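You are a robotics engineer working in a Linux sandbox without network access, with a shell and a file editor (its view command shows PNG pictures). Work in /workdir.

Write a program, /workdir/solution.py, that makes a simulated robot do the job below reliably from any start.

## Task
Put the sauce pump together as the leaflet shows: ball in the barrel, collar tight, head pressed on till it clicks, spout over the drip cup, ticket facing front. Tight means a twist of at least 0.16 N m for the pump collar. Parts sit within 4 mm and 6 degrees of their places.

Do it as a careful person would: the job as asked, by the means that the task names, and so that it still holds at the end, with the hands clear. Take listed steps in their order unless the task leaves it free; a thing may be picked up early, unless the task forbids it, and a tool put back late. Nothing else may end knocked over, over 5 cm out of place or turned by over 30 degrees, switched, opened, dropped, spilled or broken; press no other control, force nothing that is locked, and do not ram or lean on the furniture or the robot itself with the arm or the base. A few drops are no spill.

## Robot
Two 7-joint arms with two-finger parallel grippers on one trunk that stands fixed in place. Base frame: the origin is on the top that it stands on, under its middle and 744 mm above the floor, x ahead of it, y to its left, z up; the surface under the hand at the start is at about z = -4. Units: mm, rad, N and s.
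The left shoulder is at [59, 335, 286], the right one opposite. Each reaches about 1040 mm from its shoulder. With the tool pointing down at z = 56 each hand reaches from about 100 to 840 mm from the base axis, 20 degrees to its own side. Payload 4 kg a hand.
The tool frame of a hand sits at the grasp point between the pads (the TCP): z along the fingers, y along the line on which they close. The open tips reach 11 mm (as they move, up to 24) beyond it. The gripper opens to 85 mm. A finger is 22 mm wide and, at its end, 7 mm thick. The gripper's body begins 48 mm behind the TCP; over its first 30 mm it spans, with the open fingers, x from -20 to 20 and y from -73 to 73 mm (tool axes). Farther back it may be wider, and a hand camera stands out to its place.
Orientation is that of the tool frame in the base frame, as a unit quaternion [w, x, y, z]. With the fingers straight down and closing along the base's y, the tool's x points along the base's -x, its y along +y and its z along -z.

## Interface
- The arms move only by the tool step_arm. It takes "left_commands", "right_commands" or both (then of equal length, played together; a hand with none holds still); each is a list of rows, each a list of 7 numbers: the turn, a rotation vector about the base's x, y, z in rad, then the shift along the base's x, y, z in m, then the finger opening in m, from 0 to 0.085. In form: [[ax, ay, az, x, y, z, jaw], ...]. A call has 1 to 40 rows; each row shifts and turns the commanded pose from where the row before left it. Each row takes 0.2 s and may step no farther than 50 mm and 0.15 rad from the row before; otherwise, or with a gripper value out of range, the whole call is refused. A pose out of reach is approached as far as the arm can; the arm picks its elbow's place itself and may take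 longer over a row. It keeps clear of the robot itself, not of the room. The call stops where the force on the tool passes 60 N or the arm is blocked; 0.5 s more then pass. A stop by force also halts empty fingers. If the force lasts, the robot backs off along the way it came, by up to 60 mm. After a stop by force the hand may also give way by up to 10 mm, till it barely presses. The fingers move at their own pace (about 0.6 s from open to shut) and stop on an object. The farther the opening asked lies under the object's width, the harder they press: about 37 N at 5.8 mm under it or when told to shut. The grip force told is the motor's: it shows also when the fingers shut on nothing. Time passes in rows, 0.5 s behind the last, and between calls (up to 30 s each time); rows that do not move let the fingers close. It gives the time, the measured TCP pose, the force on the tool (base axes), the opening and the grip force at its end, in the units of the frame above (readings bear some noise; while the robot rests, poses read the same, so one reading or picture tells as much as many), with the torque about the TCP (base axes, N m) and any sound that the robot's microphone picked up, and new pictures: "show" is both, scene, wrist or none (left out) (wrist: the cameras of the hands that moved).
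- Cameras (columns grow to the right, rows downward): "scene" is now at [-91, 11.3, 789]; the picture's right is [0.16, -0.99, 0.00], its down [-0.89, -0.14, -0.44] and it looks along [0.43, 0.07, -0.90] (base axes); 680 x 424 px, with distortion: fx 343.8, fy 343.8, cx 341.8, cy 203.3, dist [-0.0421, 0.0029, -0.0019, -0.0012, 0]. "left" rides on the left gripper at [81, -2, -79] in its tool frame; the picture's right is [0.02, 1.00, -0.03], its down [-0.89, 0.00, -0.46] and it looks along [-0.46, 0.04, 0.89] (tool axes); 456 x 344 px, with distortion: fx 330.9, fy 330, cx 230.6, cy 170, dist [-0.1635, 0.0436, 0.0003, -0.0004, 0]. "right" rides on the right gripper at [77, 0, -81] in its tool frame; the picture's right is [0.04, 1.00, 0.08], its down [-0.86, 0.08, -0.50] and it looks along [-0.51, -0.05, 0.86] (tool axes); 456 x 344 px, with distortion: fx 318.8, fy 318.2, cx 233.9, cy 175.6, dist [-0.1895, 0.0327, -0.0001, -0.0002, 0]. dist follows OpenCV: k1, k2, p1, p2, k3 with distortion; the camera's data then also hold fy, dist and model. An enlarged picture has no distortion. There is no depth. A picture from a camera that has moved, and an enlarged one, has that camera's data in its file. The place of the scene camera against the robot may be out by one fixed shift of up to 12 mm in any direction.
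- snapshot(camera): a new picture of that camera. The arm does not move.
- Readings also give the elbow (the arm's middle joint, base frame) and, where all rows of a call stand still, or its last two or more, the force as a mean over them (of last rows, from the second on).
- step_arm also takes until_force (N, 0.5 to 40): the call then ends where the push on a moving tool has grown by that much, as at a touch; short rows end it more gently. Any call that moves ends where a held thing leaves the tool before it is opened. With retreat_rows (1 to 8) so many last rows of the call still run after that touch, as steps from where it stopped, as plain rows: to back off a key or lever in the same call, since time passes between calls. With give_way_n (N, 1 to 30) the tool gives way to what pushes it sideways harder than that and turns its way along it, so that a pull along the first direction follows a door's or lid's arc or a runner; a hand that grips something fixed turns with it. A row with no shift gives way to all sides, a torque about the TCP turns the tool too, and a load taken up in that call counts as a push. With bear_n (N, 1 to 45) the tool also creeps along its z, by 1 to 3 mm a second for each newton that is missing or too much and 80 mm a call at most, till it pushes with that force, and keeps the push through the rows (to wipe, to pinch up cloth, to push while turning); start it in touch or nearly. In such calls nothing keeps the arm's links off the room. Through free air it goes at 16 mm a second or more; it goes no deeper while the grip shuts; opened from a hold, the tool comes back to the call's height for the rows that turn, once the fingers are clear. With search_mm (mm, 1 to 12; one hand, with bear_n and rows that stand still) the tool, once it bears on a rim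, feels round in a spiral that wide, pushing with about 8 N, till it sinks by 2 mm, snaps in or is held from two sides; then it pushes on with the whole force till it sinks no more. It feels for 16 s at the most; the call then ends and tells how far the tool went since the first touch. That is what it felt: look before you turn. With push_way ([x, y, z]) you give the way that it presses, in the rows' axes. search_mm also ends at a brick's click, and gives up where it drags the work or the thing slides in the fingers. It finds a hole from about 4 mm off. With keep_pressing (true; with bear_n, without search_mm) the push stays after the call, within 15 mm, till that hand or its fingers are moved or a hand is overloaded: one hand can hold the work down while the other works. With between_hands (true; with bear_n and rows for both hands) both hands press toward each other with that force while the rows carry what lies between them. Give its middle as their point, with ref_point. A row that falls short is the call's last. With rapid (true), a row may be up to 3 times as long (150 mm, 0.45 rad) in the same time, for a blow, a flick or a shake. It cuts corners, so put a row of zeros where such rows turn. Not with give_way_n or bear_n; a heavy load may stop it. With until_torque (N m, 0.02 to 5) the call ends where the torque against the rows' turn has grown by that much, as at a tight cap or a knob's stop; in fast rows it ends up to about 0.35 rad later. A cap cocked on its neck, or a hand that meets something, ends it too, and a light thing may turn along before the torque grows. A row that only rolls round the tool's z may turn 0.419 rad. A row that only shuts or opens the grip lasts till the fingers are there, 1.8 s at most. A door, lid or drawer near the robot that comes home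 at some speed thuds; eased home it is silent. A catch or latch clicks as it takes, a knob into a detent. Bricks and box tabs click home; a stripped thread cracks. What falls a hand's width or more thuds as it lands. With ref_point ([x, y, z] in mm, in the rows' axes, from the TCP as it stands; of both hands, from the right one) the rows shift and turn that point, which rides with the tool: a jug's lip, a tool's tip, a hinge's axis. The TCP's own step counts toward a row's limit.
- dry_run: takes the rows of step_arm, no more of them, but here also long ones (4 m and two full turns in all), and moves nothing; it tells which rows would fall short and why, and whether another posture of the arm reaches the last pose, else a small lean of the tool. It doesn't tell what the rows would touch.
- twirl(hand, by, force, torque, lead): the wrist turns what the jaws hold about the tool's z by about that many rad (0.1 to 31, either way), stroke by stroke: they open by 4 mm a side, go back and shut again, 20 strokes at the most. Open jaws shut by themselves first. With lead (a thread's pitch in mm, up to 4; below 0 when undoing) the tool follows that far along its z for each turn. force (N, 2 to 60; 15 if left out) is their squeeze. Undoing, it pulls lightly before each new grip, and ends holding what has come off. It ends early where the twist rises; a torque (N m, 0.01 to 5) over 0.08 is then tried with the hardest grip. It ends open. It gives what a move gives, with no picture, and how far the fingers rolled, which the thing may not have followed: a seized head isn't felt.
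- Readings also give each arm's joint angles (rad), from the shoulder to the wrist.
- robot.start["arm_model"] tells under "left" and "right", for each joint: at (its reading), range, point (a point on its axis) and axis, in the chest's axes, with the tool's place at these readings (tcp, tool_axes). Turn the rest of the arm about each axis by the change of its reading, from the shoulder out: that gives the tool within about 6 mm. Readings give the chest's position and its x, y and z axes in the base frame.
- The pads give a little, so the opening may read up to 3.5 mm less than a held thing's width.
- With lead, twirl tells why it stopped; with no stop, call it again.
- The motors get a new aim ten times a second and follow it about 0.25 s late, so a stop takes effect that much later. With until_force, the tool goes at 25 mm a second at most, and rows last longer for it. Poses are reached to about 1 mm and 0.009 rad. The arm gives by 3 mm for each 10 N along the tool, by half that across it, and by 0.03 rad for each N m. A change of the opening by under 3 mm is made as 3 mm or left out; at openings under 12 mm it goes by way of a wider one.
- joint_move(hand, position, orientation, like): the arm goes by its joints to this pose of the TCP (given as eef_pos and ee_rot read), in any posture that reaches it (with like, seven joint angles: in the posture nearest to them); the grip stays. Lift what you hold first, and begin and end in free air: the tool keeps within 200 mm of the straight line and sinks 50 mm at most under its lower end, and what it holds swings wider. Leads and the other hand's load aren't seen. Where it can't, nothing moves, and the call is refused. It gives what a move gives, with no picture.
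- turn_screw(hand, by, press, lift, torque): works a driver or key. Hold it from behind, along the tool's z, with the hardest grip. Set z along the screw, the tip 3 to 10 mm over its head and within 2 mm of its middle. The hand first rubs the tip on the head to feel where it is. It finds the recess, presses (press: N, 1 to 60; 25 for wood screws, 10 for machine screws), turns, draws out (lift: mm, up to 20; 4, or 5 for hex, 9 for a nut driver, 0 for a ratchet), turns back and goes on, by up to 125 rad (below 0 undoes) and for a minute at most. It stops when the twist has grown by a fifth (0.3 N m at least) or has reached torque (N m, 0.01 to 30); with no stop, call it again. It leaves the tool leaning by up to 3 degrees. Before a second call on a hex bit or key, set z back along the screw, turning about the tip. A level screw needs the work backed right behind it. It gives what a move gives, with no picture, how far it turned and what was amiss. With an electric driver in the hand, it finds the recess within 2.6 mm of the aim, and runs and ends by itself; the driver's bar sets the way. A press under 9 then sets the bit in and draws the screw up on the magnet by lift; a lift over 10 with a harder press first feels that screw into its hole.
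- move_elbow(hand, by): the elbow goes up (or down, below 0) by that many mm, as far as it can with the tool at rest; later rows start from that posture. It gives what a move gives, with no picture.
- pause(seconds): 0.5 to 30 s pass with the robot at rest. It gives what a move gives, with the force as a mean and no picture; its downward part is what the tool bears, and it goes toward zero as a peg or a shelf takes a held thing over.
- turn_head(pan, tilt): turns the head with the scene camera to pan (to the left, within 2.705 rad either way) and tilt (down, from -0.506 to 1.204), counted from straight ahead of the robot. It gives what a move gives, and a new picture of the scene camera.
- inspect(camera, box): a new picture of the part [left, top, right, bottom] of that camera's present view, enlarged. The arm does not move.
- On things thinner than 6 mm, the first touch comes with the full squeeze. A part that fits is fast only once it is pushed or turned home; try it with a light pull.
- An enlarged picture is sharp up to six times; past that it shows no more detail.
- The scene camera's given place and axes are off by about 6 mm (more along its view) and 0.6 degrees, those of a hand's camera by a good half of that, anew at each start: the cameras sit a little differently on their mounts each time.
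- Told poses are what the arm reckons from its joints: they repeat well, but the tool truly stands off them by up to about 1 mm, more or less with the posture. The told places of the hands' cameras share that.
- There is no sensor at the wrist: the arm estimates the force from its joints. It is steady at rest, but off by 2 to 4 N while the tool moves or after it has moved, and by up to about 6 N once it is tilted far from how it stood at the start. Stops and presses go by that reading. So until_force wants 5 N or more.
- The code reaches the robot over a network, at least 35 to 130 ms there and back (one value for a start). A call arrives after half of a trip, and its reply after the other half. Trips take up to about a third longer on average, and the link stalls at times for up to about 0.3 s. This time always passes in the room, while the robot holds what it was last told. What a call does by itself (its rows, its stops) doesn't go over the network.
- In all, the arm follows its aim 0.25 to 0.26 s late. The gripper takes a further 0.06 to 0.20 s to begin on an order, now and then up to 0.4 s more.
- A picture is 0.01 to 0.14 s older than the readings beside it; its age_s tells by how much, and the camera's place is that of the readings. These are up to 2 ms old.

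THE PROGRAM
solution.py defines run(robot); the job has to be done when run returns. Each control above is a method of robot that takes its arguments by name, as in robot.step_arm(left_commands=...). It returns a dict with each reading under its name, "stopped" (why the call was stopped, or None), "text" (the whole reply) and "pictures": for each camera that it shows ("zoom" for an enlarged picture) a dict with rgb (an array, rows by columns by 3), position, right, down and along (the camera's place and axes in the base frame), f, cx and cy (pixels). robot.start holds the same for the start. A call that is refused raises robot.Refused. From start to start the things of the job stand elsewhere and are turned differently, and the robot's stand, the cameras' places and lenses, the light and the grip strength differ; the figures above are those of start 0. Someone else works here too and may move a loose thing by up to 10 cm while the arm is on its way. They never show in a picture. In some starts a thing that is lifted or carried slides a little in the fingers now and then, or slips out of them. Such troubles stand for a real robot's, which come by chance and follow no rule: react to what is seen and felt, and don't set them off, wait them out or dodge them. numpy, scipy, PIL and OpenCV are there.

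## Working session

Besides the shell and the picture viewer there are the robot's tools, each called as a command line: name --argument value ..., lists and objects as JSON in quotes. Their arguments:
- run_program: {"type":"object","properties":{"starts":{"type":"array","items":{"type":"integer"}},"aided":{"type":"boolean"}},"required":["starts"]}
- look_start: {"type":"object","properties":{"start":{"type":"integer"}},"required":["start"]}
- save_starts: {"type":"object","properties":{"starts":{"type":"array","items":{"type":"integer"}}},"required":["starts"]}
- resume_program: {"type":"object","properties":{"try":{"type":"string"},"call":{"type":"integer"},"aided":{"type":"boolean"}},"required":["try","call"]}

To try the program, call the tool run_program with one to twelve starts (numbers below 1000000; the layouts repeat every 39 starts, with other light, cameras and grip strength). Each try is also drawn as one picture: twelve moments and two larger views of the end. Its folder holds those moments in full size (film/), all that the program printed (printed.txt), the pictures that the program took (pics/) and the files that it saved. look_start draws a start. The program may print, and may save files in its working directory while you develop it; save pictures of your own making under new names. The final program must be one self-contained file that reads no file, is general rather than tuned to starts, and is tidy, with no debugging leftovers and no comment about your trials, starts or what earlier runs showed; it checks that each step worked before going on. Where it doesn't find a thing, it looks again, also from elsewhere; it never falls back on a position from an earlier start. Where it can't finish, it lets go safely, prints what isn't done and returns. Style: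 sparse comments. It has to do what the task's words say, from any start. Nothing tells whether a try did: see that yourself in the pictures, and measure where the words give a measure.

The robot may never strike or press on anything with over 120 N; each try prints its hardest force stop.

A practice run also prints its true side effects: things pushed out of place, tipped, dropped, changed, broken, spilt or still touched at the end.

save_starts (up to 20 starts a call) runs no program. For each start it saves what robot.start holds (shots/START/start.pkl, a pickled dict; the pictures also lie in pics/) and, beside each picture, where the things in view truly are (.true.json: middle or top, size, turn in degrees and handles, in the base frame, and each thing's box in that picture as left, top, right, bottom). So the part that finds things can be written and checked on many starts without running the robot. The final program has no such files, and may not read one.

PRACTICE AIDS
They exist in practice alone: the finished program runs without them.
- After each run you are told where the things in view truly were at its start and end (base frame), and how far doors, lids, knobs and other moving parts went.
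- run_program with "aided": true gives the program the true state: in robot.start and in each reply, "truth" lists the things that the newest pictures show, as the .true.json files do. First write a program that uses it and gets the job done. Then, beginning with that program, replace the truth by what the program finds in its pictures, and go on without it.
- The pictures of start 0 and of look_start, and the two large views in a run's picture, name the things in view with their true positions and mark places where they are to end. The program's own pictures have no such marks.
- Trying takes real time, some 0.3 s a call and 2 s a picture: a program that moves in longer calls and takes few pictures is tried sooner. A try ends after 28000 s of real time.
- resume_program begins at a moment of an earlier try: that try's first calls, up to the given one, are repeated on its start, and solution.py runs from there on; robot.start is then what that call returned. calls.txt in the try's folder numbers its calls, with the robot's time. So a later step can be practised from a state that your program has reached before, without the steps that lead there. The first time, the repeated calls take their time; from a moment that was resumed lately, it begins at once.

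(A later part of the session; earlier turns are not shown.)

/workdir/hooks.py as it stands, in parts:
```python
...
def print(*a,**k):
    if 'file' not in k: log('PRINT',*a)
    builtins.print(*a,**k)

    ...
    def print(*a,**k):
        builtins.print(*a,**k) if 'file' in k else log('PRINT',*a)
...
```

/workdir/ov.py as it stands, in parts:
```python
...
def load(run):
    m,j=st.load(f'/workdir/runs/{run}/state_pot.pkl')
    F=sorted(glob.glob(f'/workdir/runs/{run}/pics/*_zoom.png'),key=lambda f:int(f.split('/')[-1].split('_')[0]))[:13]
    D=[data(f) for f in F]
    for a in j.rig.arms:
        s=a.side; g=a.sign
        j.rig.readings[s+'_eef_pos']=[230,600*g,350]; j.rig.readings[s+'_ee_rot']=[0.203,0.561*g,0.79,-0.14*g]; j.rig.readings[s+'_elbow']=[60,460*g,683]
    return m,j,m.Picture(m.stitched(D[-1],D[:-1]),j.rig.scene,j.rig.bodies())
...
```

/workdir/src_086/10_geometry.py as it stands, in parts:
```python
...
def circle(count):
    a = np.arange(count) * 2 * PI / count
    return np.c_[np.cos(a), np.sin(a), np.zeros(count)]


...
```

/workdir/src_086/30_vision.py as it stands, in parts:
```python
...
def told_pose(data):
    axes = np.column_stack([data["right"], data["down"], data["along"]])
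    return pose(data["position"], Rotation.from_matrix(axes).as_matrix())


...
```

```bash
cd /workdir && cat src/60_sight.py
```

```text
# ---------------------------------------------------------------- looking

def upended(body):
    return body.moved(body.at @ pose(EZ * body.height, turn(EX * PI)))


def read_print(pictures, ticket):
    """Turns the ticket's frame so that its print faces along minus x, with the blank margin at the foot."""
    ticket, backward, inverted = upended(ticket) if ticket.axis[2] < -0.5 else ticket, 0.0, 0.0
    y, z = np.mgrid[-20:21, 16:41].reshape(2, -1)
    for picture in pictures:
        facing = unit(picture.eye - ticket.middle) @ ticket.at[:3, 0]
        face = ticket.point(np.c_[np.full(len(y), 2 * np.sign(facing)), y, z])
        pixels = picture.project(face)
        seen = picture.inside(pixels) & in_sight(face, picture.eye, picture.others(ticket))
        if abs(facing) > 0.15 and seen.mean() > 0.3:
            light, top = sample(picture.image, pixels)[:, 1] * seen, seen & (z > 33)
            ink = light < 0.8 * cv2.morphologyEx(light.reshape(41, -1), cv2.MORPH_CLOSE, np.ones((13, 1))).ravel()
            printed = ramp(ink[seen].mean(), 0.03, 0.12)
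            backward += facing * seen.mean() * (printed - 0.5)
            if top.sum() > 170:
                inverted += abs(facing) * printed * (0.5 - ramp(ink[top].mean(), 0.01, 0.08))
    ticket = upended(ticket) if inverted > 0.15 else ticket
    return ticket.moved(ticket.at @ upright(0, PI * (backward > 0)))


def agreement(pictures, body, coloured=0.85):
    """How well the pictures show a body where it is thought to be, from 0 to 1."""
    weights, scores = weights_of(pictures, body), np.array([picture.score(body, 0.5, coloured) for picture in pictures])
    return weights @ scores - 0.5 * np.sqrt(weights @ (scores - weights @ scores) ** 2)


def transparency(pictures, body, behind):
    """How well the pictures show those edges of another thing that a body would hide, from 0 to 1."""
    total, count = 0.0, 20
    for picture in map(copy, pictures):
        picture.screens = picture.others(body)
        points, pixels, normals = picture.outline(behind)
        hidden = ~in_sight(points, picture.eye, [body])
        if hidden.sum() > 12:
            blur = 0.35 * picture.density(body.middle)
            total += hidden.sum() * picture.alignment(pixels[hidden, None], normals[hidden], blur)[0]
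            count += hidden.sum()
    return total / count


def openness(pictures, pot):
    """From 1 where the pot's top looks like a hollow, dark and uneven, to -1 where it looks like a wall."""
    x, y = np.mgrid[-40:41:2, -40:41:2].reshape(2, -1)
    face, votes = pot.point(np.c_[x, y, np.full(len(x), 101)]), []
    terms = np.c_[x, y, x * x, x * y, y * y, np.ones(len(x))]
    for picture in pictures:
        pixels, grey, table = picture.project(face), picture.image.mean(2, np.float32), picture.paint("table") > 0.5
        light = sample(cv2.GaussianBlur(grey, (0, 0), 1.2), pixels) / (np.median(grey[table]) if table.sum() > 200 else 120)
        seen = picture.inside(pixels) & in_sight(face, picture.eye, picture.others(pot)) & (light < 0.85)
        if unit(picture.eye - face.mean(0)) @ pot.axis > 0.15 and seen.mean() > 0.5:
            shade = np.log(light[seen] + 0.05)
            uneven = np.median(np.abs(shade - terms[seen] @ np.linalg.lstsq(terms[seen], shade, rcond=None)[0]))
            votes.append(1.2 * ramp(uneven, 0.04, 0.085) + 0.8 * ramp(np.percentile(light[seen], 25), 0.14, 0.05) - 1)
    return np.mean(votes or 0)


def find_mouth(pictures, pot):
    """Turns the pot, a cube from outside, so that its open face is where the pictures show it."""

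    def fitted(body):
        views = [copy(picture) for picture in pictures]
        body, = fit(views, [Estimate(body, 6, 0.15, 0.001, pose(body.middle))], 6, 4)
        return agreement(views, body) + openness(views, body) / 3 + 0.05 * (body.axis @ pot.axis > 0.7), body

    centre, turns = on(0, 0, pot.height / 2), [0 * EX, EX * PI, *circle(4) * PI / 2]
    tries = [pot.moved(pot.at @ centre @ pose(R=turn(way)) @ inverse(centre)) for way in turns]
    top, *sides = (openness(pictures, body) for body in tries)
    if top > max(sides):
        return pot
    merit, best = max(map(fitted, tries), key=first)
    return fitted(best)[1] if merit > 0.55 and best.axis @ pot.axis < 0.7 else pot


def settle(pictures, guess):
    """The pose of a thing that lies near a guess and may be tilted in any way."""
    span, blur, weights = 12 + 0.4 * guess.reach, 1 + guess.reach / 25, weights_of(pictures, guess) + 0.2
    centred = pose(-guess.scale * guess.local(guess.middle))
    turns = Rotation.random(2400 // (LOOKS[guess.name].symmetry or 4), 0).as_matrix()
    tries = sorted((guess.moved(pose(guess.middle, R) @ centred) for R in turns),
                   key=lambda body: -weights @ [picture.best_shift(body, span, blur, 0.85)[1] for picture in pictures])
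    for count, span, width in (30, span, 2 * blur), (8, 2 * blur, blur):
        tries = [fit(pictures, [Estimate(body, span, 0.2, 0.001, pose(body.middle))], span, width, width / 4)[0]
                 for body in tries[:count]]
        tries.sort(key=lambda body: -weights @ [p.score(body, width / 4, 0.85) * p.share_seen(body) ** 0.5 for p in pictures])
    return tries[0]


class Sight:
    """Finds and measures things with all three cameras."""

    CLEAR, SURE, LIKELY = 0.62, 0.45, 0.27

    def __init__(self, rig, world, mover):
        self.rig, self.world, self.mover = rig, world, mover

    def survey(self):
        self.mover.park_all()
        lens = self.rig.scene
        corners = lens.pixels(self.rig.head, np.array([(x, y, z) for x, z in ((-90, 0), (780, 280)) for y in both(680)]))
        data = self.rig.mosaic(lens, np.maximum(corners.min(0), 0), np.minimum(corners.max(0), lens.size), 3, 4)
        overview = Picture(data, lens, self.rig.bodies())
        self.world.map_table(overview)
        return overview

    def view(self, bodies, arm=None, border=10.0, lenses=None):
        """Close-ups of some bodies from each camera that sees them. The given arm's camera is trusted most."""
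        names, robot = [body.name for body in bodies], self.rig.bodies()
        screens = [body for body in robot + self.world.without() if body.name not in names]
        points, pictures = np.vstack([thinned(body.cloud, 200) for body in bodies]), []
        for lens in lenses or self.rig.lenses:
            at = self.rig.viewpoint(lens)
            seen = points[lens.covers(at, points) & in_sight(points, at[:3, 3], screens)]
            if len(seen) > 0.08 * len(points):
                picture = Picture(self.rig.close_up(lens, seen, border), lens, robot, names, seen.mean(0))
                picture.screens = screens + bodies
                if arm and lens is arm.lens:
                    picture.slack = 0.2
                pictures.append(picture)
        return pictures

    def measure(self, body, arm=None, span=5.0, skew=0.0):
        """The body's pose as the cameras see it now, how well they agree, and how many good views there were."""
        pictures = self.view([body], arm, span + 6)
        if not pictures:
            return body, 0.0, 0
        if body.name == "spring":
            best = max(pictures, key=lambda picture: picture.share_seen(body) * picture.density(body.middle))
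            phases = [body.moved(body.at @ upright(0, k * PI / 3)) for k in range(6)]
            body = max(phases, key=lambda phase: best.best_shift(phase, span, 0.4)[1])
        gap, frame = self.world.gap_under(body), pose(pictures[0].focus)
        rests = abs(gap) < 2.4 and body.foot < self.world.table + 15
        body, rise = body.moved(shifted(body.at, -gap * rests * EZ)), 0 if rests else 9
        if skew:
            body = best_place(pictures, body, body.at, (span, span, rise), skew * EZ, 4)
        spin = 0.0 if is_upright(body) and not LOOKS[body.name].symmetry else 0.15
        sway, twist = spin * EZ, (0, 0, 0) if body.name == "ball" else (0.02, 0.02, 0.1)
        if body.name == "ticket" and is_upright(body):
            frame, sway, twist = upright(body.origin, body.yaw), 0.2 * EY, (0.02, 0.06, 0.05)
        body = best_place(pictures, body, frame, (span, span, rise), sway)
        if body.name == "head" and is_upright(body):
            body = best_place(pictures, body, upright(body.origin, body.yaw), (span, 0, rise), 0.22 * EY)
        estimate = Estimate(body, (2, 2, 2 if rise else 0.3), twist, 0.01, frame)
        body = fit(pictures, [estimate], 1.0, 1.2)[0].resized(self.world.scale, pictures[0].focus)
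        if body.name == "collar" and agreement(pictures, upended(body)) > agreement(pictures, body) + 0.03:
            body = upended(body)
        if body.name == "ticket":
            body = read_print(pictures, body)
        elif body.name == "pot":
            body = find_mouth(pictures, body)
        elif not LOOKS[body.name].symmetry and abs(body.axis[2]) < 0.9:
            body = body.moved(body.at @ upright(0, heading(-body.at[2, :3])))
        score = agreement(pictures, body) * (body.foot > self.world.table - 4)
        if body.name == "cup":  # its empty ring on the stand looks much like it
            score *= ramp(transparency(pictures, body, self.world["stand"]), 0.58, 0.33)
        return body, score, sum(picture.share_seen(body) > 0.4 for picture in pictures)

    def measure_held(self, arm, parent):
        """Measures how a part sits in the fingers, together with the thing that is to take it."""
        frame = arm.at @ on(0, 0, fingertip(arm.opening) - 8)
        others, turns = [self.world[parent]] if parent else [], arm.load.name != "ball"
        best, found = self.LIKELY if turns else 0.1, None
        for span, twist in ((11, 0.35), (22, 1.3)):
            pictures = self.view([arm.held] + others, arm, 40 * twist)
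            if parent == "lid":
                others = [best_place(pictures, others[0], HERE, (5, 5, 0), 0 * EZ)]
            held = best_place(pictures, arm.held, frame, (span, 0, span), EY * twist * turns, span / 9)
            estimates = [Estimate(held, (2, 0.4, 2), np.multiply((0.01, 0.03, 0.02), turns), 0.002, frame)]
            estimates += [Estimate(body, (1, 1, 0.3), (0.003, 0.003, 0.01), 0.001, pose(body.middle)) for body in others]
            bodies = fit(pictures, estimates, span / 11, span / 9)
            if held.name == "ticket":
                bodies[0] = read_print(pictures, bodies[0])
            score = agreement(pictures, bodies[0], 0.6) * (arm.hand.clearance(bodies[0].cloud) < 2.5)
            if score > best:
                best, found = score + 0.08, bodies
            if score > self.SURE:
                break
        if not found:
            raise Trouble(f"the {arm.load.name} is not seen in the fingers")
        arm.load = found[0].moved(inverse(arm.at) @ found[0].at)
        for body in found[1:]:
            self.world.put(body)

    def point_camera(self, target, distance, slant, screens=()):
        rolls = np.linspace(-2.4, 2.4, 9)
        options = [(arm, arm.gaze(target, distance, roll, slant)) for arm in self.rig.arms for roll in rolls]
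        clear = [(arm, T) for arm, T in options if in_sight(target[None], (T @ arm.mount)[:3, 3], screens)[0]]
        return self.mover.visit(clear if len(clear) > 3 else options, 85.0)[0]

    def look_down_on(self, body):
        slant = 0.3 if body.name == "spring" else 0.0
        return self.measure(body, self.point_camera(body.middle, 290, slant, self.world.without(body.name)))

    def contents(self, barrel):
        """Which parts lie in the barrel. They show light against its dark floor; wires across its rim show dark."""
        lens = self.point_camera(barrel.point((0, 0, 70)), 290, 0.0).lens
        picture = Picture(self.rig.close_up(lens, barrel.corners, 10), lens)

        def light(radii, z):
            rings = np.vstack([circle(48) * radius + EZ * z for radius in radii])
            return sample(picture.image, picture.project(barrel.point(rings))).mean(1)

        rim = light(range(23, 27), 116)
        if np.any(rim < 0.75 * np.minimum(np.roll(rim, 1), np.roll(rim, -1))):
            return []
        dark, zones = 0.15 * np.median(light([16], 116)), {"ball": range(2, 6), "spring": range(6, 14)}
        return [name for name, radii in zones.items() if np.mean(light(radii, 75) < dark) < 0.43]

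    def update(self, body, least=LIKELY):
        """Measures a thing where it is expected. Returns whether it is there."""
        body, score, _ = self.measure(body, self.mover.busy)
        if score >= least:
            self.world.put(body)
        return score >= least

    def refresh(self, name):
        """Measures a thing again, and searches for it if it is not where it was."""
        if name in self.world.bodies:
            body, score, views = self.measure(self.world[name], self.mover.busy)
            if score < self.LIKELY or not views:
                with suppress(Trouble):
                    body, score, views = self.look_down_on(self.world[name])
            if score >= self.LIKELY:
                self.world.put(body)
                return body
        return self.search(name)

    def search(self, name):
        self.find([name], self.survey(), aslant=name != "ball")
        if name not in self.world.bodies:
            raise Missing(f"the {name} is nowhere to be seen")
        return self.world[name]

    def check(self, names):
        """Makes sure that things still lie where they lay, as far as a camera sees them."""
        moved = []
        for body in [self.world[name] for name in names if name in self.world.bodies]:
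            scores = []
            for lens in self.rig.lenses:
                if not scores or max(scores) < self.LIKELY:
                    scores += [picture.best_shift(body, 3, 0.5, True)[1] for picture in self.view([body], lenses=[lens])
                               if picture.share_seen(body) > 0.7]
            if scores and max(scores) < self.LIKELY:
                moved.append(body.name)
        for name in moved:
            with suppress(Trouble):
                self.refresh(name)

    def calibrate(self, overview):
        """Corrects all cameras by the finger pads and by the stand seen from several sides."""
        score, stand = (self.world.matches(overview, "stand", 0 * EZ) + [(0, None)])[0]
        if score < self.LIKELY:
            raise Trouble("the stand is not in sight")
        self.world.put(stand)
        self.world.find_obstacles(overview)
        pictures, pads = self.view([stand], border=30), []
        for arm in self.rig.arms:
            hand = pad_model(arm.side + " hand", arm.opening, arm.at)
            pads.append(Estimate(hand, 0.1, 0.001, 0))
            for side in (1, -1):
                pad = hand.point([(x, side * y, z) for x in both(11) for y in (42, 50) for z in (-26, 11)])
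                pictures.append(Picture(self.rig.close_up(arm.lens, pad, 9), arm.lens, [hand], [hand.name], pad.mean(0)))
                pictures[-1].slack = 0.05
            for distance, roll, slant in ((330, 1.6, 0.5), (480, 0.0, 0.15), (330, -1.6, 0.5)):
                with suppress(Trouble):
                    self.mover.travel(arm, arm.within_reach(arm.gaze(stand.middle, distance, roll * arm.sign, slant)))
                    pictures += self.view([stand], arm, 30, [arm.lens])
            self.mover.park(arm)
        for span, width in ((24, 3.0), (3, 1.0)):
            estimate = Estimate(stand, 20, (0.002, 0.002, 0.1), 0.03)
            stand = fit(pictures, [estimate] + pads, span, width, lenses=self.rig.lenses)[0]
        if agreement([p for p in pictures if p.shows(stand)], stand) < self.LIKELY:
            raise Trouble("the cameras do not agree on the stand")
        self.world.put(stand.moved(upright(stand.origin, stand.yaw)))
        self.world.table, self.world.scale = stand.origin[2], stand.scale
        self.world.map_table(overview)
        self.world.find_obstacles(overview)

    def hand_views(self):
        """Pictures from the hands into the well and all over the table."""
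        well = self.world["stand"].origin
        places = [well] + [np.array([x, y * side, 0]) for x, y in ((160, 480), (400, 330), (130, 130)) for side in (1, -1)]
        for place in places:
            with suppress(Trouble):
                lens = self.point_camera(place, 430, 0.1 if place is well else 0.35).lens
                yield Picture(self.rig.mosaic(lens, np.zeros(2), 1.0 * lens.size, 2, 2), lens, self.rig.bodies())

    def verify(self, guess, least):
        """Measures a thing where it may be, from near by if in doubt. Returns the score and the body."""
        body, score, views = self.measure(guess)
        if score > max(least, self.LIKELY) and (views < 2 or score < self.SURE):
            with suppress(Trouble):
                body, score, views = self.look_down_on(body)
        return score * (views > 0), body

    def recognise(self, picture, name, aslant):
        """Looks for a thing in a picture, upright first, and checks the likely places from all sides."""
        best, places, enough = (0.0, None), [], self.CLEAR if aslant else self.SURE
        for lying in [0 * EZ] + LOOKS[name].lying:
            matches = self.world.matches(picture, name, lying) if best[0] < enough else []
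            places += matches
            for score, guess in matches[:3]:
                if score > max(0.17, 0.55 * matches[0][0]):
                    best = max(best, self.verify(guess, best[0]), key=first)
        places += [best] if best[0] > self.LIKELY else []
        for score, guess in distinct(places, 50)[:2] if aslant else ():
            if best[0] < enough and score > 0.1:
                pictures = self.view([guess], None, 15 + 0.6 * guess.reach)
                score, body = self.verify(settle(pictures, guess), best[0]) if pictures else best
                best, enough = (score, body) if score > best[0] + 0.05 else best, self.SURE
        return best

    def find(self, names, overview, aslant=False):
        """Searches for things anew, till it is sure of each or has looked everywhere."""
        doubtful = {name: (self.LIKELY + 0.05, None) for name in names}
        for name in names:
            self.world.bodies.pop(name, None)
        for picture in itertools.chain([overview], self.hand_views()):
            for name in list(doubtful):
                score, body = self.recognise(picture, name, aslant)
                if score > self.SURE:
                    self.world.put(body)
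                    del doubtful[name]
                elif score > doubtful[name][0]:
                    doubtful[name] = score, body
            if not doubtful:
                break
        for _, body in doubtful.values():
            if body:
                self.world.put(body)
```

```bash
cd /workdir && grep -E "spring|STEP|PRINT|DRY" runs/087_start277/o.txt | sed -E 's/^\[([0-9]+)[^]]*\]/\1/; s/ +/ /g' | cut -c1-150 | head -90; cat src/40_world.py
```

```text
105 m18 spring 0.02 s0.43/0.57@0.3 r0.03/0.07@0.6 at [ 417.7 -417.5 6.1] tilt 2.6
118 m21 spring 0.05 s0.00/0.00@1.0 l0.21/0.46@1.0 r-0.00/-0.00@0.9 at [ 355.2 -343.7 18.6] tilt 2.6
121 m22 spring 0.04 s-0.02/-0.02@0.1 l0.14/0.33@0.7 r0.00/0.02@0.8 at [ 425.8 -410.3 12.5] tilt 1.4
124 m23 spring 0.09 s0.01/0.02@0.9 l0.17/0.23@0.9 r0.09/0.17@0.9 at [ 350.1 -362.7 9. ] tilt 89.3
144 m24 spring 0.10 s0.02/0.05@1.0 l0.05/0.11@0.7 r0.22/0.44@0.9 at [ 347. -367.4 18.6] tilt 3.7
159 m25 spring 0.09 l0.01/0.56@0.1 at [570.7 70. 14.2] tilt 1.3
160 m26 spring 0.50 l0.44/0.88@0.1 at [567. 64. 6.8] tilt 88.8
172 m27 spring 0.09 s-0.01/-0.06@1.0 l0.03/0.12@0.5 r0.31/0.58@0.8 at [ 356.5 -357.4 18.6] tilt 5.8
189 STEP pot
221 STEP lid
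250 STEP barrel
282 STEP ball
317 STEP spring
339 m41 spring 0.19 s0.15/0.28@0.5 l0.02/0.03@0.1 r0.33/0.58@0.3 at [ 354.1 -348. 2.3] tilt 43.4
345 m42 spring 0.23 s0.19/0.40@0.4 l0.37/0.84@0.2 r0.22/0.47@0.3 at [ 381.3 -147.9 122.8] tilt 166.0
356 m43 spring 0.23 s0.23/0.42@0.6 l0.01/0.01@0.2 r0.21/0.54@0.5 at [ 351.9 -349.5 6.1] tilt 2.4
358 m44 spring 0.14 s0.11/0.22@0.7 r0.21/0.50@0.4 at [ 424.9 -413. 8.8] tilt 1.8
364 m45 spring 0.32 s0.36/0.59@0.5 l-0.14/-0.20@0.1 r0.29/0.72@0.6 at [ 352.6 -356.4 3.7] tilt 28.7
368 m46 spring 0.18 s0.52/0.77@1.0 l0.00/0.12@1.0 at [ 375.5 -378.8 83.5] tilt 140.6
392 m47 spring 0.28 s0.18/0.31@0.5 l0.07/0.14@0.1 r0.42/0.69@0.5 at [ 355.1 -349.8 2. ] tilt 31.7
413 m48 spring 0.11 s-0.02/-0.07@1.0 l0.02/0.07@0.3 r0.27/0.57@0.9 at [ 357.3 -358.7 18.7] tilt 3.2
415 m49 spring 0.21 s0.02/0.07@0.8 r0.42/0.71@0.8 at [ 426.5 -422.2 12.8] tilt 1.9
421 m50 spring 0.18 s0.02/0.06@0.6 l0.07/0.09@0.1 r0.29/0.64@0.7 at [ 352.3 -351.9 8.4] tilt 156.6
425 m51 spring 0.31 s0.19/0.39@0.4 r0.35/0.72@0.5 at [ 425.5 -421.1 -2.8] tilt 176.7
442 m52 spring 0.10 r0.06/0.32@0.8 at [ 321.8 -172.3 102.9] tilt 89.9
445 m53 spring 0.10 l0.00/0.02@0.3 r0.08/0.52@0.8 at [ 320.3 -186.1 91.5] tilt 67.0
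445 PRINT Trouble with the spring: the spring is nowhere to be seen.
474 m54 spring 0.17 s0.12/0.24@0.6 l0.02/0.03@0.2 r0.30/0.57@0.4 at [ 354.2 -350.9 4.7] tilt 43.3
480 m55 spring 0.06 s0.64/0.84@0.9 l0.00/0.03@0.9 r-0.00/-0.01@0.9 at [ 371.9 -146. 148.1] tilt 34.7
490 m56 spring 0.20 s0.16/0.30@0.6 l-0.05/-0.08@0.2 r0.24/0.55@0.5 at [ 352.8 -350.2 6.3] tilt 2.4
492 m57 spring 0.13 s0.10/0.20@0.7 r0.22/0.53@0.4 at [ 425.1 -412.5 8.8] tilt 0.8
498 m58 spring 0.34 s0.36/0.62@0.5 l0.03/0.05@0.1 r0.30/0.70@0.6 at [ 352.1 -357. 2.1] tilt 28.6
502 m59 spring 0.17 s0.49/0.78@1.0 l0.00/0.09@1.0 at [ 373.3 -376.6 87.3] tilt 140.5
526 m60 spring 0.26 s0.15/0.27@0.6 l0.16/0.30@0.2 r0.40/0.67@0.6 at [ 353.2 -352.3 6.2] tilt 31.2
547 m61 spring 0.10 s-0.02/-0.09@1.0 l-0.02/-0.04@0.3 r0.25/0.54@0.9 at [ 358.1 -358.1 18.7] tilt 2.9
549 m62 spring 0.18 s0.00/0.02@1.0 r0.40/0.65@0.9 at [ 426.7 -422.6 18.7] tilt 1.8
555 m63 spring 0.21 s0.13/0.24@0.6 l0.21/0.33@0.1 r0.22/0.60@0.6 at [ 351.5 -350.5 4.3] tilt 158.6
559 m64 spring 0.32 s0.29/0.51@0.3 r0.27/0.60@0.4 at [ 428.9 -420.1 -4.7] tilt 164.2
576 m65 spring 0.05 r0.03/0.17@0.8 at [ 324. -177.5 104.1] tilt 89.3
580 m66 spring 0.13 s0.11/0.24@0.8 l0.03/0.46@0.3 r0.11/0.43@0.7 at [ 321.3 -166.7 68.9] tilt 95.5
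580 PRINT Trouble with the spring: the spring is nowhere to be seen.
580 PRINT Stopped: the spring could not be put in its place. Not done: spring, plunger, collar, head, cup, ticket.
# ---------------------------------------------------------------- what stands on the table

CELL, CENTRE = 2.0, (350, 0, 0)
GRID = np.stack(np.meshgrid(np.arange(-160, 1000, CELL), np.arange(-800, 900, CELL), [0.0], indexing="ij"), -1)[:, :, 0]


def cells(points):
    index = np.round((points[..., :2] - GRID[0, 0, :2]) / CELL).astype(int)
    return tuple(np.clip(index, 0, np.array(GRID.shape[:2]) - 1).T)


def peaks(chart, spacing, least):
    """Grid points at the highest values of a chart, best first and some way apart."""
    skip = max(int(spacing / CELL / 5), 1)
    values, points = chart[::skip, ::skip].ravel(), GRID[::skip, ::skip].reshape(-1, 3)
    order = np.argsort(-values)[:np.sum(values > least)]
    points = points[order]
    while len(points):
        yield points[0]
        points = points[np.abs(points - points[0]).max(1) > spacing]


def distinct(finds, spacing):
    """Of some (score, body) pairs, those that have no better one near by, best first."""
    finds = sorted(finds, key=first, reverse=True)
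    return [(score, body) for rank, (score, body) in enumerate(finds)
            if all(norm(body.middle - better.middle) > spacing for _, better in finds[:rank])]


def rolls(body):
    return body.name == "ball" or not LOOKS[body.name].symmetry and abs(body.axis[2]) < 0.7


class World:
    def __init__(self):
        self.table, self.scale, self.bodies = -5.0, 1.0, {}
        self.margin = self.bare = None

    def __getitem__(self, name):
        return self.bodies[name]

    def put(self, body):
        self.bodies[body.name] = body

    def join(self, name, other, at):
        """Makes one body part of another that stands upright, so that both are measured as one."""
        body = self[name]
        self.put(body.moved(upright(body.origin, body.yaw)).joined(self.bodies.pop(other), at))

    def without(self, *names):
        return [body for body in self.bodies.values() if body.name not in names]

    def chart(self, picture, paint, height, weight=1):
        pixels = picture.project(GRID + EZ * (self.table + height))
        return sample(picture.paint(paint) * weight, pixels) * picture.inside(pixels)

    def map_table(self, picture):
        """Charts where the table is bare, and how far each place lies inside its edge."""
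        mask = (self.chart(picture, "table", 0) > 0.5).astype(np.uint8)
        self.bare = cv2.medianBlur(mask, 5)
        mask = cv2.morphologyEx(mask, cv2.MORPH_OPEN, np.ones((21, 21)))
        cv2.fillConvexPoly(mask, cv2.convexHull(cv2.findNonZero(mask)), 1)
        self.margin = CELL * (cv2.distanceTransform(mask, cv2.DIST_L2, 3) - cv2.distanceTransform(1 - mask, cv2.DIST_L2, 3))

    def silhouette(self, picture, votes, name, shape, yaws, give):
        """The upright box that covers the most votes in the picture, and the share that vote for it."""
        sums, corners = np.cumsum(cv2.blur(votes, (5, 5)), 1), Body(name, shape(1)).corners
        heat = cv2.blur(cv2.blur(votes[::4, ::4], (40, 40)), (20, 20))
        seed = picture.on_level(4.0 * np.array(cv2.minMaxLoc(heat)[3]), self.table + 100) - 100 * EZ
        run = np.linspace(0.01, 0.99, 50)[:, None, None]

        def placed(values):
            sizes = 1 + np.sin(values[3:]) * (0.1, give)
            return upright(seed + 60 * np.r_[values[:2], 0], values[2] / 2), *sizes

        def covered(values):
            at, scale, stretch = placed(values)
            pixels = picture.project(apply(at, corners * scale * (1, 1, stretch)))
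            hull = cv2.convexHull(pixels.astype(np.float32))[:, 0]
            sides = np.roll(hull, -1, 0) - hull
            return sample(sums, hull + run * sides).mean(0) @ sides[:, 1], cv2.contourArea(hull)

        def climb(start):
            options = dict(initial_simplex=start + 0.6 * np.eye(6, 5), xatol=0.02, fatol=50)
            return minimize(lambda values: -covered(values)[0], start, method="Nelder-Mead", options=options)

        starts = np.array(list(itertools.product(steps(3, 0.5), steps(4, 0.5), 2 * yaws, [0], [0])))
        starts = sorted(starts, key=lambda start: -covered(start)[0])[:5]
        best = climb(min(map(climb, starts), key=lambda result: result.fun).x).x
        at, scale, stretch = placed(best)
        return Body(name, shape(stretch), at, scale), np.divide(*covered(best))

    def find_obstacles(self, picture):
        """Finds the cartons and the leaflet."""
        paper, brown, table = (picture.paint(paint) for paint in ("paper", "brown", "table"))
        shown, over_table = np.pad(np.ones_like(paper)[4:-4, 4:-4], 4), np.zeros_like(paper)
        for body in picture.robot + [self["stand"]]:
            picture.blank(shown, body, 4)
        rim = picture.project(GRID[np.abs(self.margin - 4) < 2] + EZ * self.table)
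        cv2.fillConvexPoly(over_table, cv2.convexHull(rim.astype(np.int32)), 1)
        votes = shown * (paper * over_table - table - brown)
        votes[int(picture.project(self["stand"].point((-120, 0, 0)))[1]):] = 0
        self.put(self.silhouette(picture, votes, "leaflet", leaflet_shape, self["stand"].yaw + steps(0.5, 0.15), 0)[0])
        self.put(Body("leaflet foot", LEAFLET_FOOT, self["leaflet"].at, self["leaflet"].scale))
        picture.blank(shown, self["leaflet"])
        votes = brown - shown * (paper + table)
        for number in range(3):
            carton, share = self.silhouette(picture, votes, f"carton {number}", carton_shape, np.arange(6) * PI / 6, 0.18)
            picture.blank(votes, carton, 8)
            if share > 0.2:
                self.put(carton.moved(carton.at, 1.06 * carton.scale))

    def gap_under(self, body):
        """How far a body's foot is above what lies under its middle."""
        drop = ray_lengths(self.without(body.name), body.middle, -EZ[None])[0]
        return body.foot - max(body.middle[2] - drop, self.table)

    def free_spots(self, radius):
        """Bare places on the table, first those that are roomy and near to both arms."""
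        bare = self.bare.copy()
        for body in self.without():
            bare[cells(body.cloud)] = 0
        room = CELL * cv2.distanceTransform(bare, cv2.DIST_L2, 3)
        awkward = norm(GRID - CENTRE) + 2 * np.maximum(220 - GRID[..., 0], 0)
        merit = (room > radius) * (2000 + 3 * np.minimum(room, radius + 50) - awkward)
        return [spot + EZ * self.table for spot in itertools.islice(peaks(merit, 70, 0), 10)]

    def room_gauge(self, body, fixtures):
        """A function that tells how much room a body has after a level shift."""
        points = np.vstack([other.cloud for other in self.without(body.name) + fixtures])
        points = points[points[:, 2] > body.foot + 2]
        return lambda shift: min(body.clearance(points - shift, 30 + body.reach), self.margin[cells(body.middle + shift)] - 40)

    def ways_out(self, body, fixtures):
        """Level shifts that take a body away from the things round it, sideways if it rolls. Best first."""
        room, choices = self.room_gauge(body, fixtures), []
        for way in circle(2 if rolls(body) and body.name != "ball" else 24) @ turn(EZ * (heading(body.axis) + PI / 2)).T:
            shifts = np.arange(0, 150, 10)[:, None] * way
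            rooms = np.array([room(shift) for shift in shifts])
            squeeze = np.maximum(min(rooms[0] - 2, 0) - np.minimum.accumulate(rooms), 0)
            merits = rooms - 20 * squeeze - 0.1 * norm(shifts) - 0.2 * norm(body.middle + shifts - CENTRE)
            choices.append(max(zip(merits[2:] - merits[0], shifts[2:]), key=first))
        return [shift for gain, shift in sorted(choices, key=first, reverse=True)[:8] if gain > 0]

    def ways_over(self, pot, fixtures):
        """The level ways in which a fallen pot has room to be tipped toward standing. Best first."""
        room = self.room_gauge(pot, fixtures)
        ways = unit((-pot.axis[None] if pot.axis[2] > -0.7 else circle(4) @ pot.at[:3, :3].T) * (1, 1, 0))
        return sorted((way for way in ways if min(room(100 * way), room(130 * way)) > 0), key=lambda way: -room(220 * way))

    def overlaps(self, body, others):
        points = body.skin(max(body.reach / 6, 4))
        points += unit(body.middle - points) * min(0.25 * body.reach, 12)
        points = points[points[:, 2] > self.table + 7]
        return any(np.sum(other.distance(points) < 0) > 0.1 * len(points) for other in others
                   if norm(other.middle - body.middle) < other.reach + body.reach)

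    def spots(self, picture, name, height):
        """Points at a height over the table where the picture shows a thing's paint, best first."""
        looks, unexplained = LOOKS[name], np.ones(picture.size[::-1], np.float32)
        for body in picture.screens:
            if body.name != "board" and (body.name != "stand" or looks.radius > 10):
                picture.blank(unexplained, body)
        chart = self.chart(picture, looks.paint, height, 0.5 + unexplained / 2) * (self.margin > 0)
        chart = cv2.GaussianBlur(chart, (0, 0), 0.6 * looks.radius / CELL)
        if name == "stand":
            chart = ramp(chart, 0.6, 0.9) * cv2.blur(self.chart(picture, "table", 0), (181, 181))
        spots = np.array(list(itertools.islice(peaks(chart, looks.span, 0.2), 600))).reshape(-1, 3)
        spots = spots + EZ * (self.table + height)
        return spots[in_sight(spots, picture.eye, picture.screens, 25)]

    def matches(self, picture, name, lying):
        """Likely poses of a thing that lies in a given way on the table or the lid, as (score, body), best first."""
        looks, body = LOOKS[name], Body(name, SHAPES[name], pose(R=turn(lying)), self.scale)
        picture.screens = picture.robot + self.without(name)
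        anchor = body.point(looks.anchor)
        symmetry = looks.symmetry if abs(body.axis[2]) > 0.99 else 1
        arc = 2 * PI * norm((body.corners - anchor)[:, :2]).max() / (2.2 * looks.step)
        yaws = np.linspace(0, 2 * PI / symmetry, int(arc / symmetry), endpoint=False) if symmetry else np.zeros(1)
        if name == "stand":
            yaws = yaws[np.abs(wrap(yaws)) < 1.4]
        height, lid, guesses = anchor[2] - body.corners[:, 2].min(), self.bodies.get("lid"), []
        spots = list(self.spots(picture, name, height + 2)[:max(150 // len(yaws), 6)])
        if lid and lid.origin[2] > self.table + 50:
            high = self.spots(picture, name, height + lid.origin[2] + 9 - self.table)
            spots += list(high[norm((high - lid.origin)[:, :2]) < lid.reach][:6])
        for spot in spots:
            tries = [body.moved(upright(spot, yaw) @ shifted(body.at, -anchor)) for yaw in yaws]
            found = [(*picture.best_shift(b, looks.span, looks.step, True), b) for b in tries]
            shift, score, best = max(found, key=lambda entry: entry[1])
            way = picture.on_level(picture.project(spot) + shift, spot[2]) - spot
            guesses.append((score, best.moved(shifted(best.at, way))))
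        results = []
        for _, body in sorted(guesses, key=first, reverse=True)[:8]:
            estimate = Estimate(body, (20, 20, 2), (0, 0, 0.2), 0.02 if name == "stand" else 0.005)
            body, = fit([picture], [estimate], 2 * looks.step, 1.3 * looks.step, looks.step / 4)
            picture.offset = np.zeros(3)
            if not self.overlaps(body, picture.others(body)):
                score = picture.score(body, looks.step / 2, True) * min(1, picture.share_seen(body) / 0.7) ** 0.5
                results.append((score, body))
        return distinct(results, 8)
```

```bash
cd /workdir && grep -E "^(10[5-9]|1[1-8][0-9]) inspect" runs/087_start277/texts.txt | grep "\[0.0, 0.0, 456" | cut -c1-50 | tr '\n' ';'; ls runs/087_start277/pics | sed -n '80,100p' | tr '\n' ' '; python3 - <<'EOF'
import cv2,glob,re,numpy as np
t=open('/workdir/runs/087_start277/texts.txt').read()
ns=[int(n) for n in re.findall(r"^(\d+) inspect \{'camera': '\w+', 'box': \[0.0, 0.0, 456",t,re.M)]
print(ns)
ims=[]
for n in [n for n in ns if 105<n<189][:8]:
    f=glob.glob(f'/workdir/runs/087_start277/pics/{n:03d}_*')
    f=[x for x in f if not x.endswith('json')]
    if f:
        im=cv2.imread(f[0]); im=cv2.resize(im,(400,302)); cv2.putText(im,str(n),(4,16),0,0.6,(0,255,255),2); ims.append(im)
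print(len(ims))
if ims:
    while len(ims)%4: ims.append(ims[0]*0)
    cv2.imwrite('/workdir/v/a.png',np.vstack([np.hstack(ims[i:i+4]) for i in range(0,len(ims),4)]))
EOF
```

```text
115 inspect {'camera': 'left', 'box': [0.0, 0.0, 4;132 inspect {'camera': 'left', 'box': [0.0, 0.0, 4;141 inspect {'camera': 'right', 'box': [0.0, 0.0, ;158 inspect {'camera': 'left', 'box': [0.0, 0.0, 4;169 inspect {'camera': 'right', 'box': [0.0, 0.0, ;181 inspect {'camera': 'left', 'box': [0.0, 0.0, 4;188 inspect {'camera': 'left', 'box': [0.0, 0.0, 4;064_zoom.png 065_zoom.json 065_zoom.png 066_zoom.json 066_zoom.png 067_zoom.json 067_zoom.png 068_zoom.json 068_zoom.png 070_zoom.json 070_zoom.png 071_zoom.json 071_zoom.png 072_zoom.json 072_zoom.png 073_zoom.json 073_zoom.png 074_zoom.json 074_zoom.png 075_zoom.json 075_zoom.png [115, 132, 141, 158, 169, 181, 188, 213, 308, 353, 377, 386, 401, 410, 434, 441, 487, 511, 520, 535, 544, 568, 575]
4
```

View /workdir/v/a.png

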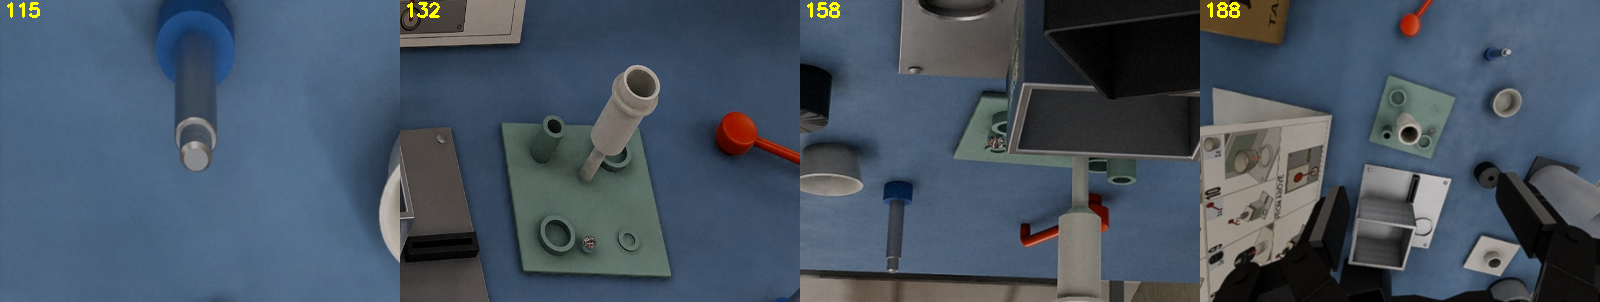

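```bash
cd /workdir && cat > t52.py <<'EOF'
import cv2,glob,json,sys,numpy as np
P=np.array(eval(sys.argv[2]),float); ims=[]
for f in sorted(glob.glob(f'/workdir/runs/{sys.argv[1]}/pics/*.json')):
    d=json.load(open(f)); im=cv2.imread(f[:-4]+'png')
    if d['f']<400 and im.shape[1]<600 and 'zoom' in f:
        v=P-d['position']; z=v@d['along']; u=(d['cx']+d['f']*(v@d['right'])/z,d['cy']+d['f']*(v@d['down'])/z)
        cv2.circle(im,(int(u[0]),int(u[1])),22,(0,255,255),1); cv2.putText(im,f[-13:-10]+str(np.round(d['position'])),(4,16),0,0.5,(0,255,255),1); ims.append(cv2.resize(im,(400,302)))
ims=ims[:8]
while len(ims)%4: ims.append(ims[0]*0)
cv2.imwrite('/workdir/v/a.png',np.vstack([np.hstack(ims[i:i+4]) for i in range(0,len(ims),4)]))
EOF
python3 t52.py 087_start277 490,-194,13
```

```text
(no output)
```

View /workdir/v/a.png

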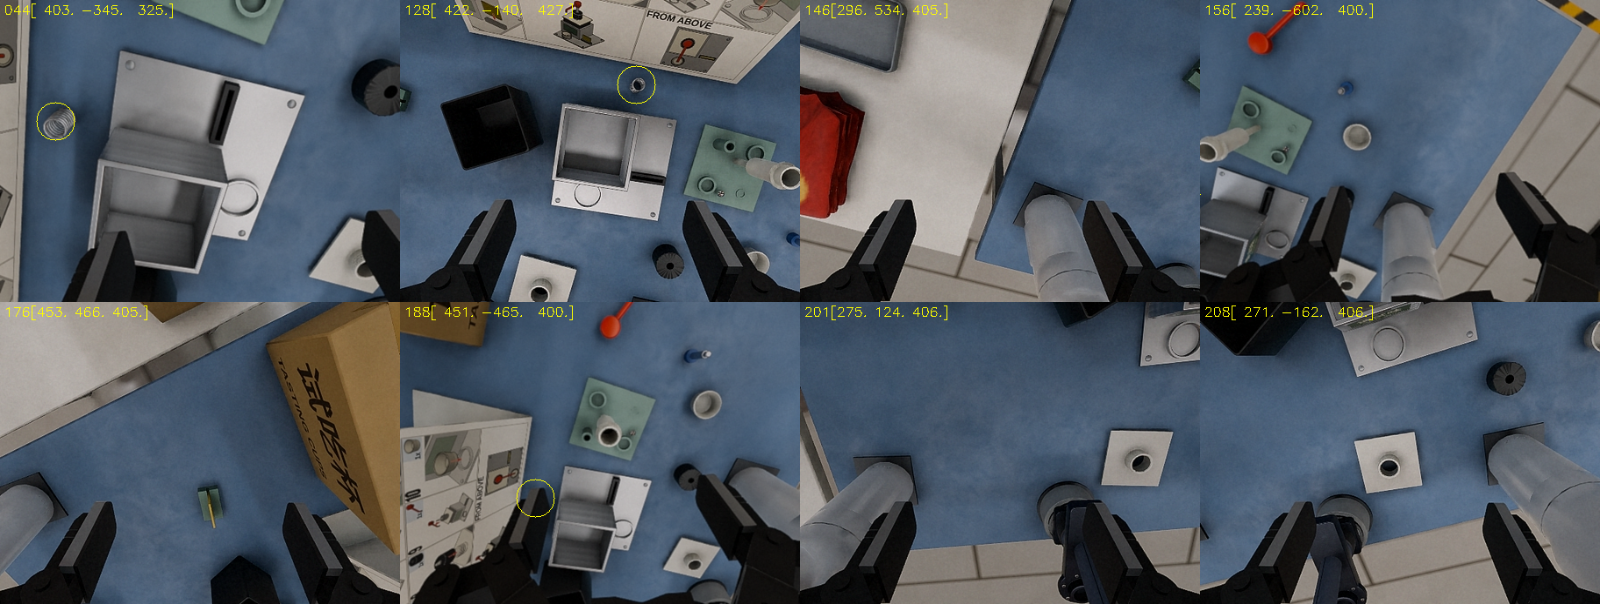

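```bash
cd /workdir && sed -n '58,78p' src/20_models.py; grep -n "spring" src/20_models.py | head; grep -n -A42 "^PAINTS\|^def paint_rules" src/30_vision.py | head -70; grep -n "def \|^class " src/30_vision.py
```

```text
              Round("green", (5, 7.3), 9.2, 5.5, on(-38.7, -33.8), rims=(1,), sides=False)],
}

# How a thing is found: a paint that shows in a spot of some radius round an anchor point, the search span and
# step, its turn symmetry (0 is round) and the turns from upright into the other ways that it can lie.
Looks = namedtuple("Looks", "paint anchor radius span step symmetry lying")
LOOKS = {
    "stand": Looks("steel", (-25, -25, 30), 70, 50, 3.5, 1, []),
    "board": Looks("green", (0, 0, 5), 50, 25, 2.5, 1, []),
    "rest": Looks("green", (0, 0, 10), 20, 16, 1.7, 2, []),
    "pot": Looks("black", (0, 0, 50), 45, 25, 2.5, 4, [EY * PI / 2]),
    "lid": Looks("white", (0, 0, 10), 40, 30, 2.5, 4, [EY * PI]),
    "barrel": Looks("white", (0, 0, 90), 12, 24, 1.7, 0, [EY * 1.51]),
    "ball": Looks("chrome", (0, 0, 6.65), 4, 12, 0.9, 0, []),
    "spring": Looks("wire", (0, 0, 17), 9, 14, 1.3, 0, [EY * PI / 2]),
    "plunger": Looks("blue", (0, 0, 7), 8, 14, 1.3, 0, [EY * 1.69]),
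    "collar": Looks("black", (0, 0, 15), 20, 20, 1.7, 0, [EY * PI, EY * PI / 2]),
    "head": Looks("red", (0, 0, 17), 13, 10, 2.0, 1, [EX * PI, EX * PI / 2, EX * -PI / 2]),
    "cup": Looks("white", (0, 0, 12), 20, 24, 1.7, 0, [EY * PI, EY * 1.37]),
    "ticket": Looks("yellow", (0, 0, 25), 8, 18, 1.3, 2, [EY * PI / 2]),
}
33:    "spring": [Coil("wire", 10.4, 0.6, (0, 1, 7, 8), (0.8, 2.95, 31.8, 33.9))],
72:    "spring": Looks("wire", (0, 0, 17), 9, 14, 1.3, 0, [EY * PI / 2]),
88:def paint_rules(image, density, casts):
89-    """For each paint, a function that maps how well each pixel matches it.
90-
91-    Colours are taken relative to the blue table and to the grey things in the same picture.
92-    """
93-    red, green, blue = (np.log(cv2.GaussianBlur(plane + np.float32(8), (0, 0), 0.8)) for plane in cv2.split(image))
94-    warm, tint, light = red - blue, green - (red + blue) / 2, (red + green + blue) / 3
95-
96-    def typical(values, where, otherwise):
97-        values = values[::4, ::4][where[::4, ::4]]
98-        return float(np.median(values)) if len(values) > 50 else otherwise
99-
100-    table = warm < -0.2
101-    light -= typical(light, table, light.mean())
102-    grey = (np.abs(warm - 0.07) < 0.15) & (np.abs(tint) < 0.09) & (light > 0)
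103-    casts.append((typical(warm, grey, 0.05), typical(tint, grey, 0.0), typical(warm, table, -0.42)))
104-    usual = np.median(casts, 0)
105-    cast = np.clip(casts[-1], usual - (0.04, 0.01, 1), usual + (0.04, 0.01, 0.1))
106-    warm -= cast[0]
107-    tint -= cast[1]
108-    blueness = float(cast[2] - cast[0])
109-    cool = warm / blueness
110-
111-    def slope():
112-        return tint / np.maximum(warm, 0.1)
113-
114-    return {
115-        "table": lambda: ramp(cool, 0.5, 0.7) * ramp(cool, 2.0, 1.6) * ramp(light, -1.1, -0.7),
116-        "white": lambda: ramp(np.abs(cool + 0.15), 0.65, 0.4) * ramp(tint + 0.1 * cool, 0.08, 0.04) * ramp(light, -0.7, -0.25),
117-        "paper": lambda: ramp(np.abs(cool), 0.4, 0.2),
118-        "steel": lambda: ramp(np.abs(cool - 0.1), 0.55, 0.3) * ramp(tint, 0.08, 0.04) * ramp(light, -1.2, -0.7),
119-        "black": lambda: ramp(light, -0.15, -0.6) * ramp(warm, 0.4, 0.2),
120-        "blue": lambda: ramp(warm - max(blueness, -0.7), -0.1, -0.3),
121-        "green": lambda: ramp(np.abs(cool - 0.45), 0.42, 0.25) * ramp(tint, 0.03, 0.07),
122-        "brown": lambda: ramp(warm, 0.2, 0.4) * ramp(np.abs(slope() - 0.12), 0.22, 0.15),
123-        "yellow": lambda: ramp(warm, 0.15, 0.35) * ramp(slope(), 0.22, 0.3),
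124-        "red": lambda: ramp(warm, 0.25, 0.5) * ramp(slope() - 0.08 * warm, -0.05, -0.12),
125-        "mirror": lambda: np.full_like(light, 0.7),
126-        "chrome": lambda: ramp(cool, 1.1, 0.7) * ramp(speckle(light, density), 0.02, 0.07),
127-        "wire": lambda: ramp(np.abs(cool), 1.0, 0.6) * ramp(speckle(light, density), 0.015, 0.045) * ramp(light, -1, -0.6),
128-    }
129-
130-
3:class Lens:
6:    def __init__(self, name, data):
10:    def pixels(self, at, points):
20:    def covers(self, at, points, border=4):
25:def told_pose(data):
30:def stitched(overview, tiles):
48:def sample(image, pixels):
54:def slopes(planes, smoothing, blur):
67:def edge_field(image, blur, floor=2.0):
74:def doubled(normals):
78:def ramp(values, zero, one):
82:def speckle(light, density):
88:def paint_rules(image, density, casts):
96:    def typical(values, where, otherwise):
111:    def slope():
131:class Picture:
134:    def __init__(self, data, lens, robot=(), subjects=None, focus=None):
145:    def at(self):
149:    def eye(self):
152:    def project(self, points):
156:    def rays(self, pixels):
160:    def on_level(self, pixels, z):
164:    def inside(self, pixels, border=3):
167:    def density(self, point):
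171:    def alignment(self, pixels, normals, blur):
179:    def rules(self):
182:    def paint(self, name):
188:    def shows(self, body):
191:    def others(self, body):
194:    def outline(self, body, berth=0.0):
206:    def patches(self, body):
216:    def best_shift(self, body, span, blur, coloured=0.0):
233:    def blank(self, image, body, grow=0):
243:    def share_seen(self, body):
247:    def score(self, body, blur=0.6, coloured=0.0):
250:    def edge_offsets(self, pixels, normals, width):
269:    def leverage(self, points, pixels, normals):
276:def steps(half, step):
280:def weights_of(pictures, body):
285:def best_place(pictures, body, frame, spans, twist, step=1.25):
302:class Estimate:
305:    def __init__(self, body, shift, twist, size=0.004, frame=None):
310:    def set(self, values):
315:    def columns(self, points, leverage):
321:def fit(pictures, estimates, span=4.0, width=1.5, finest=0.3, lenses=()):
```

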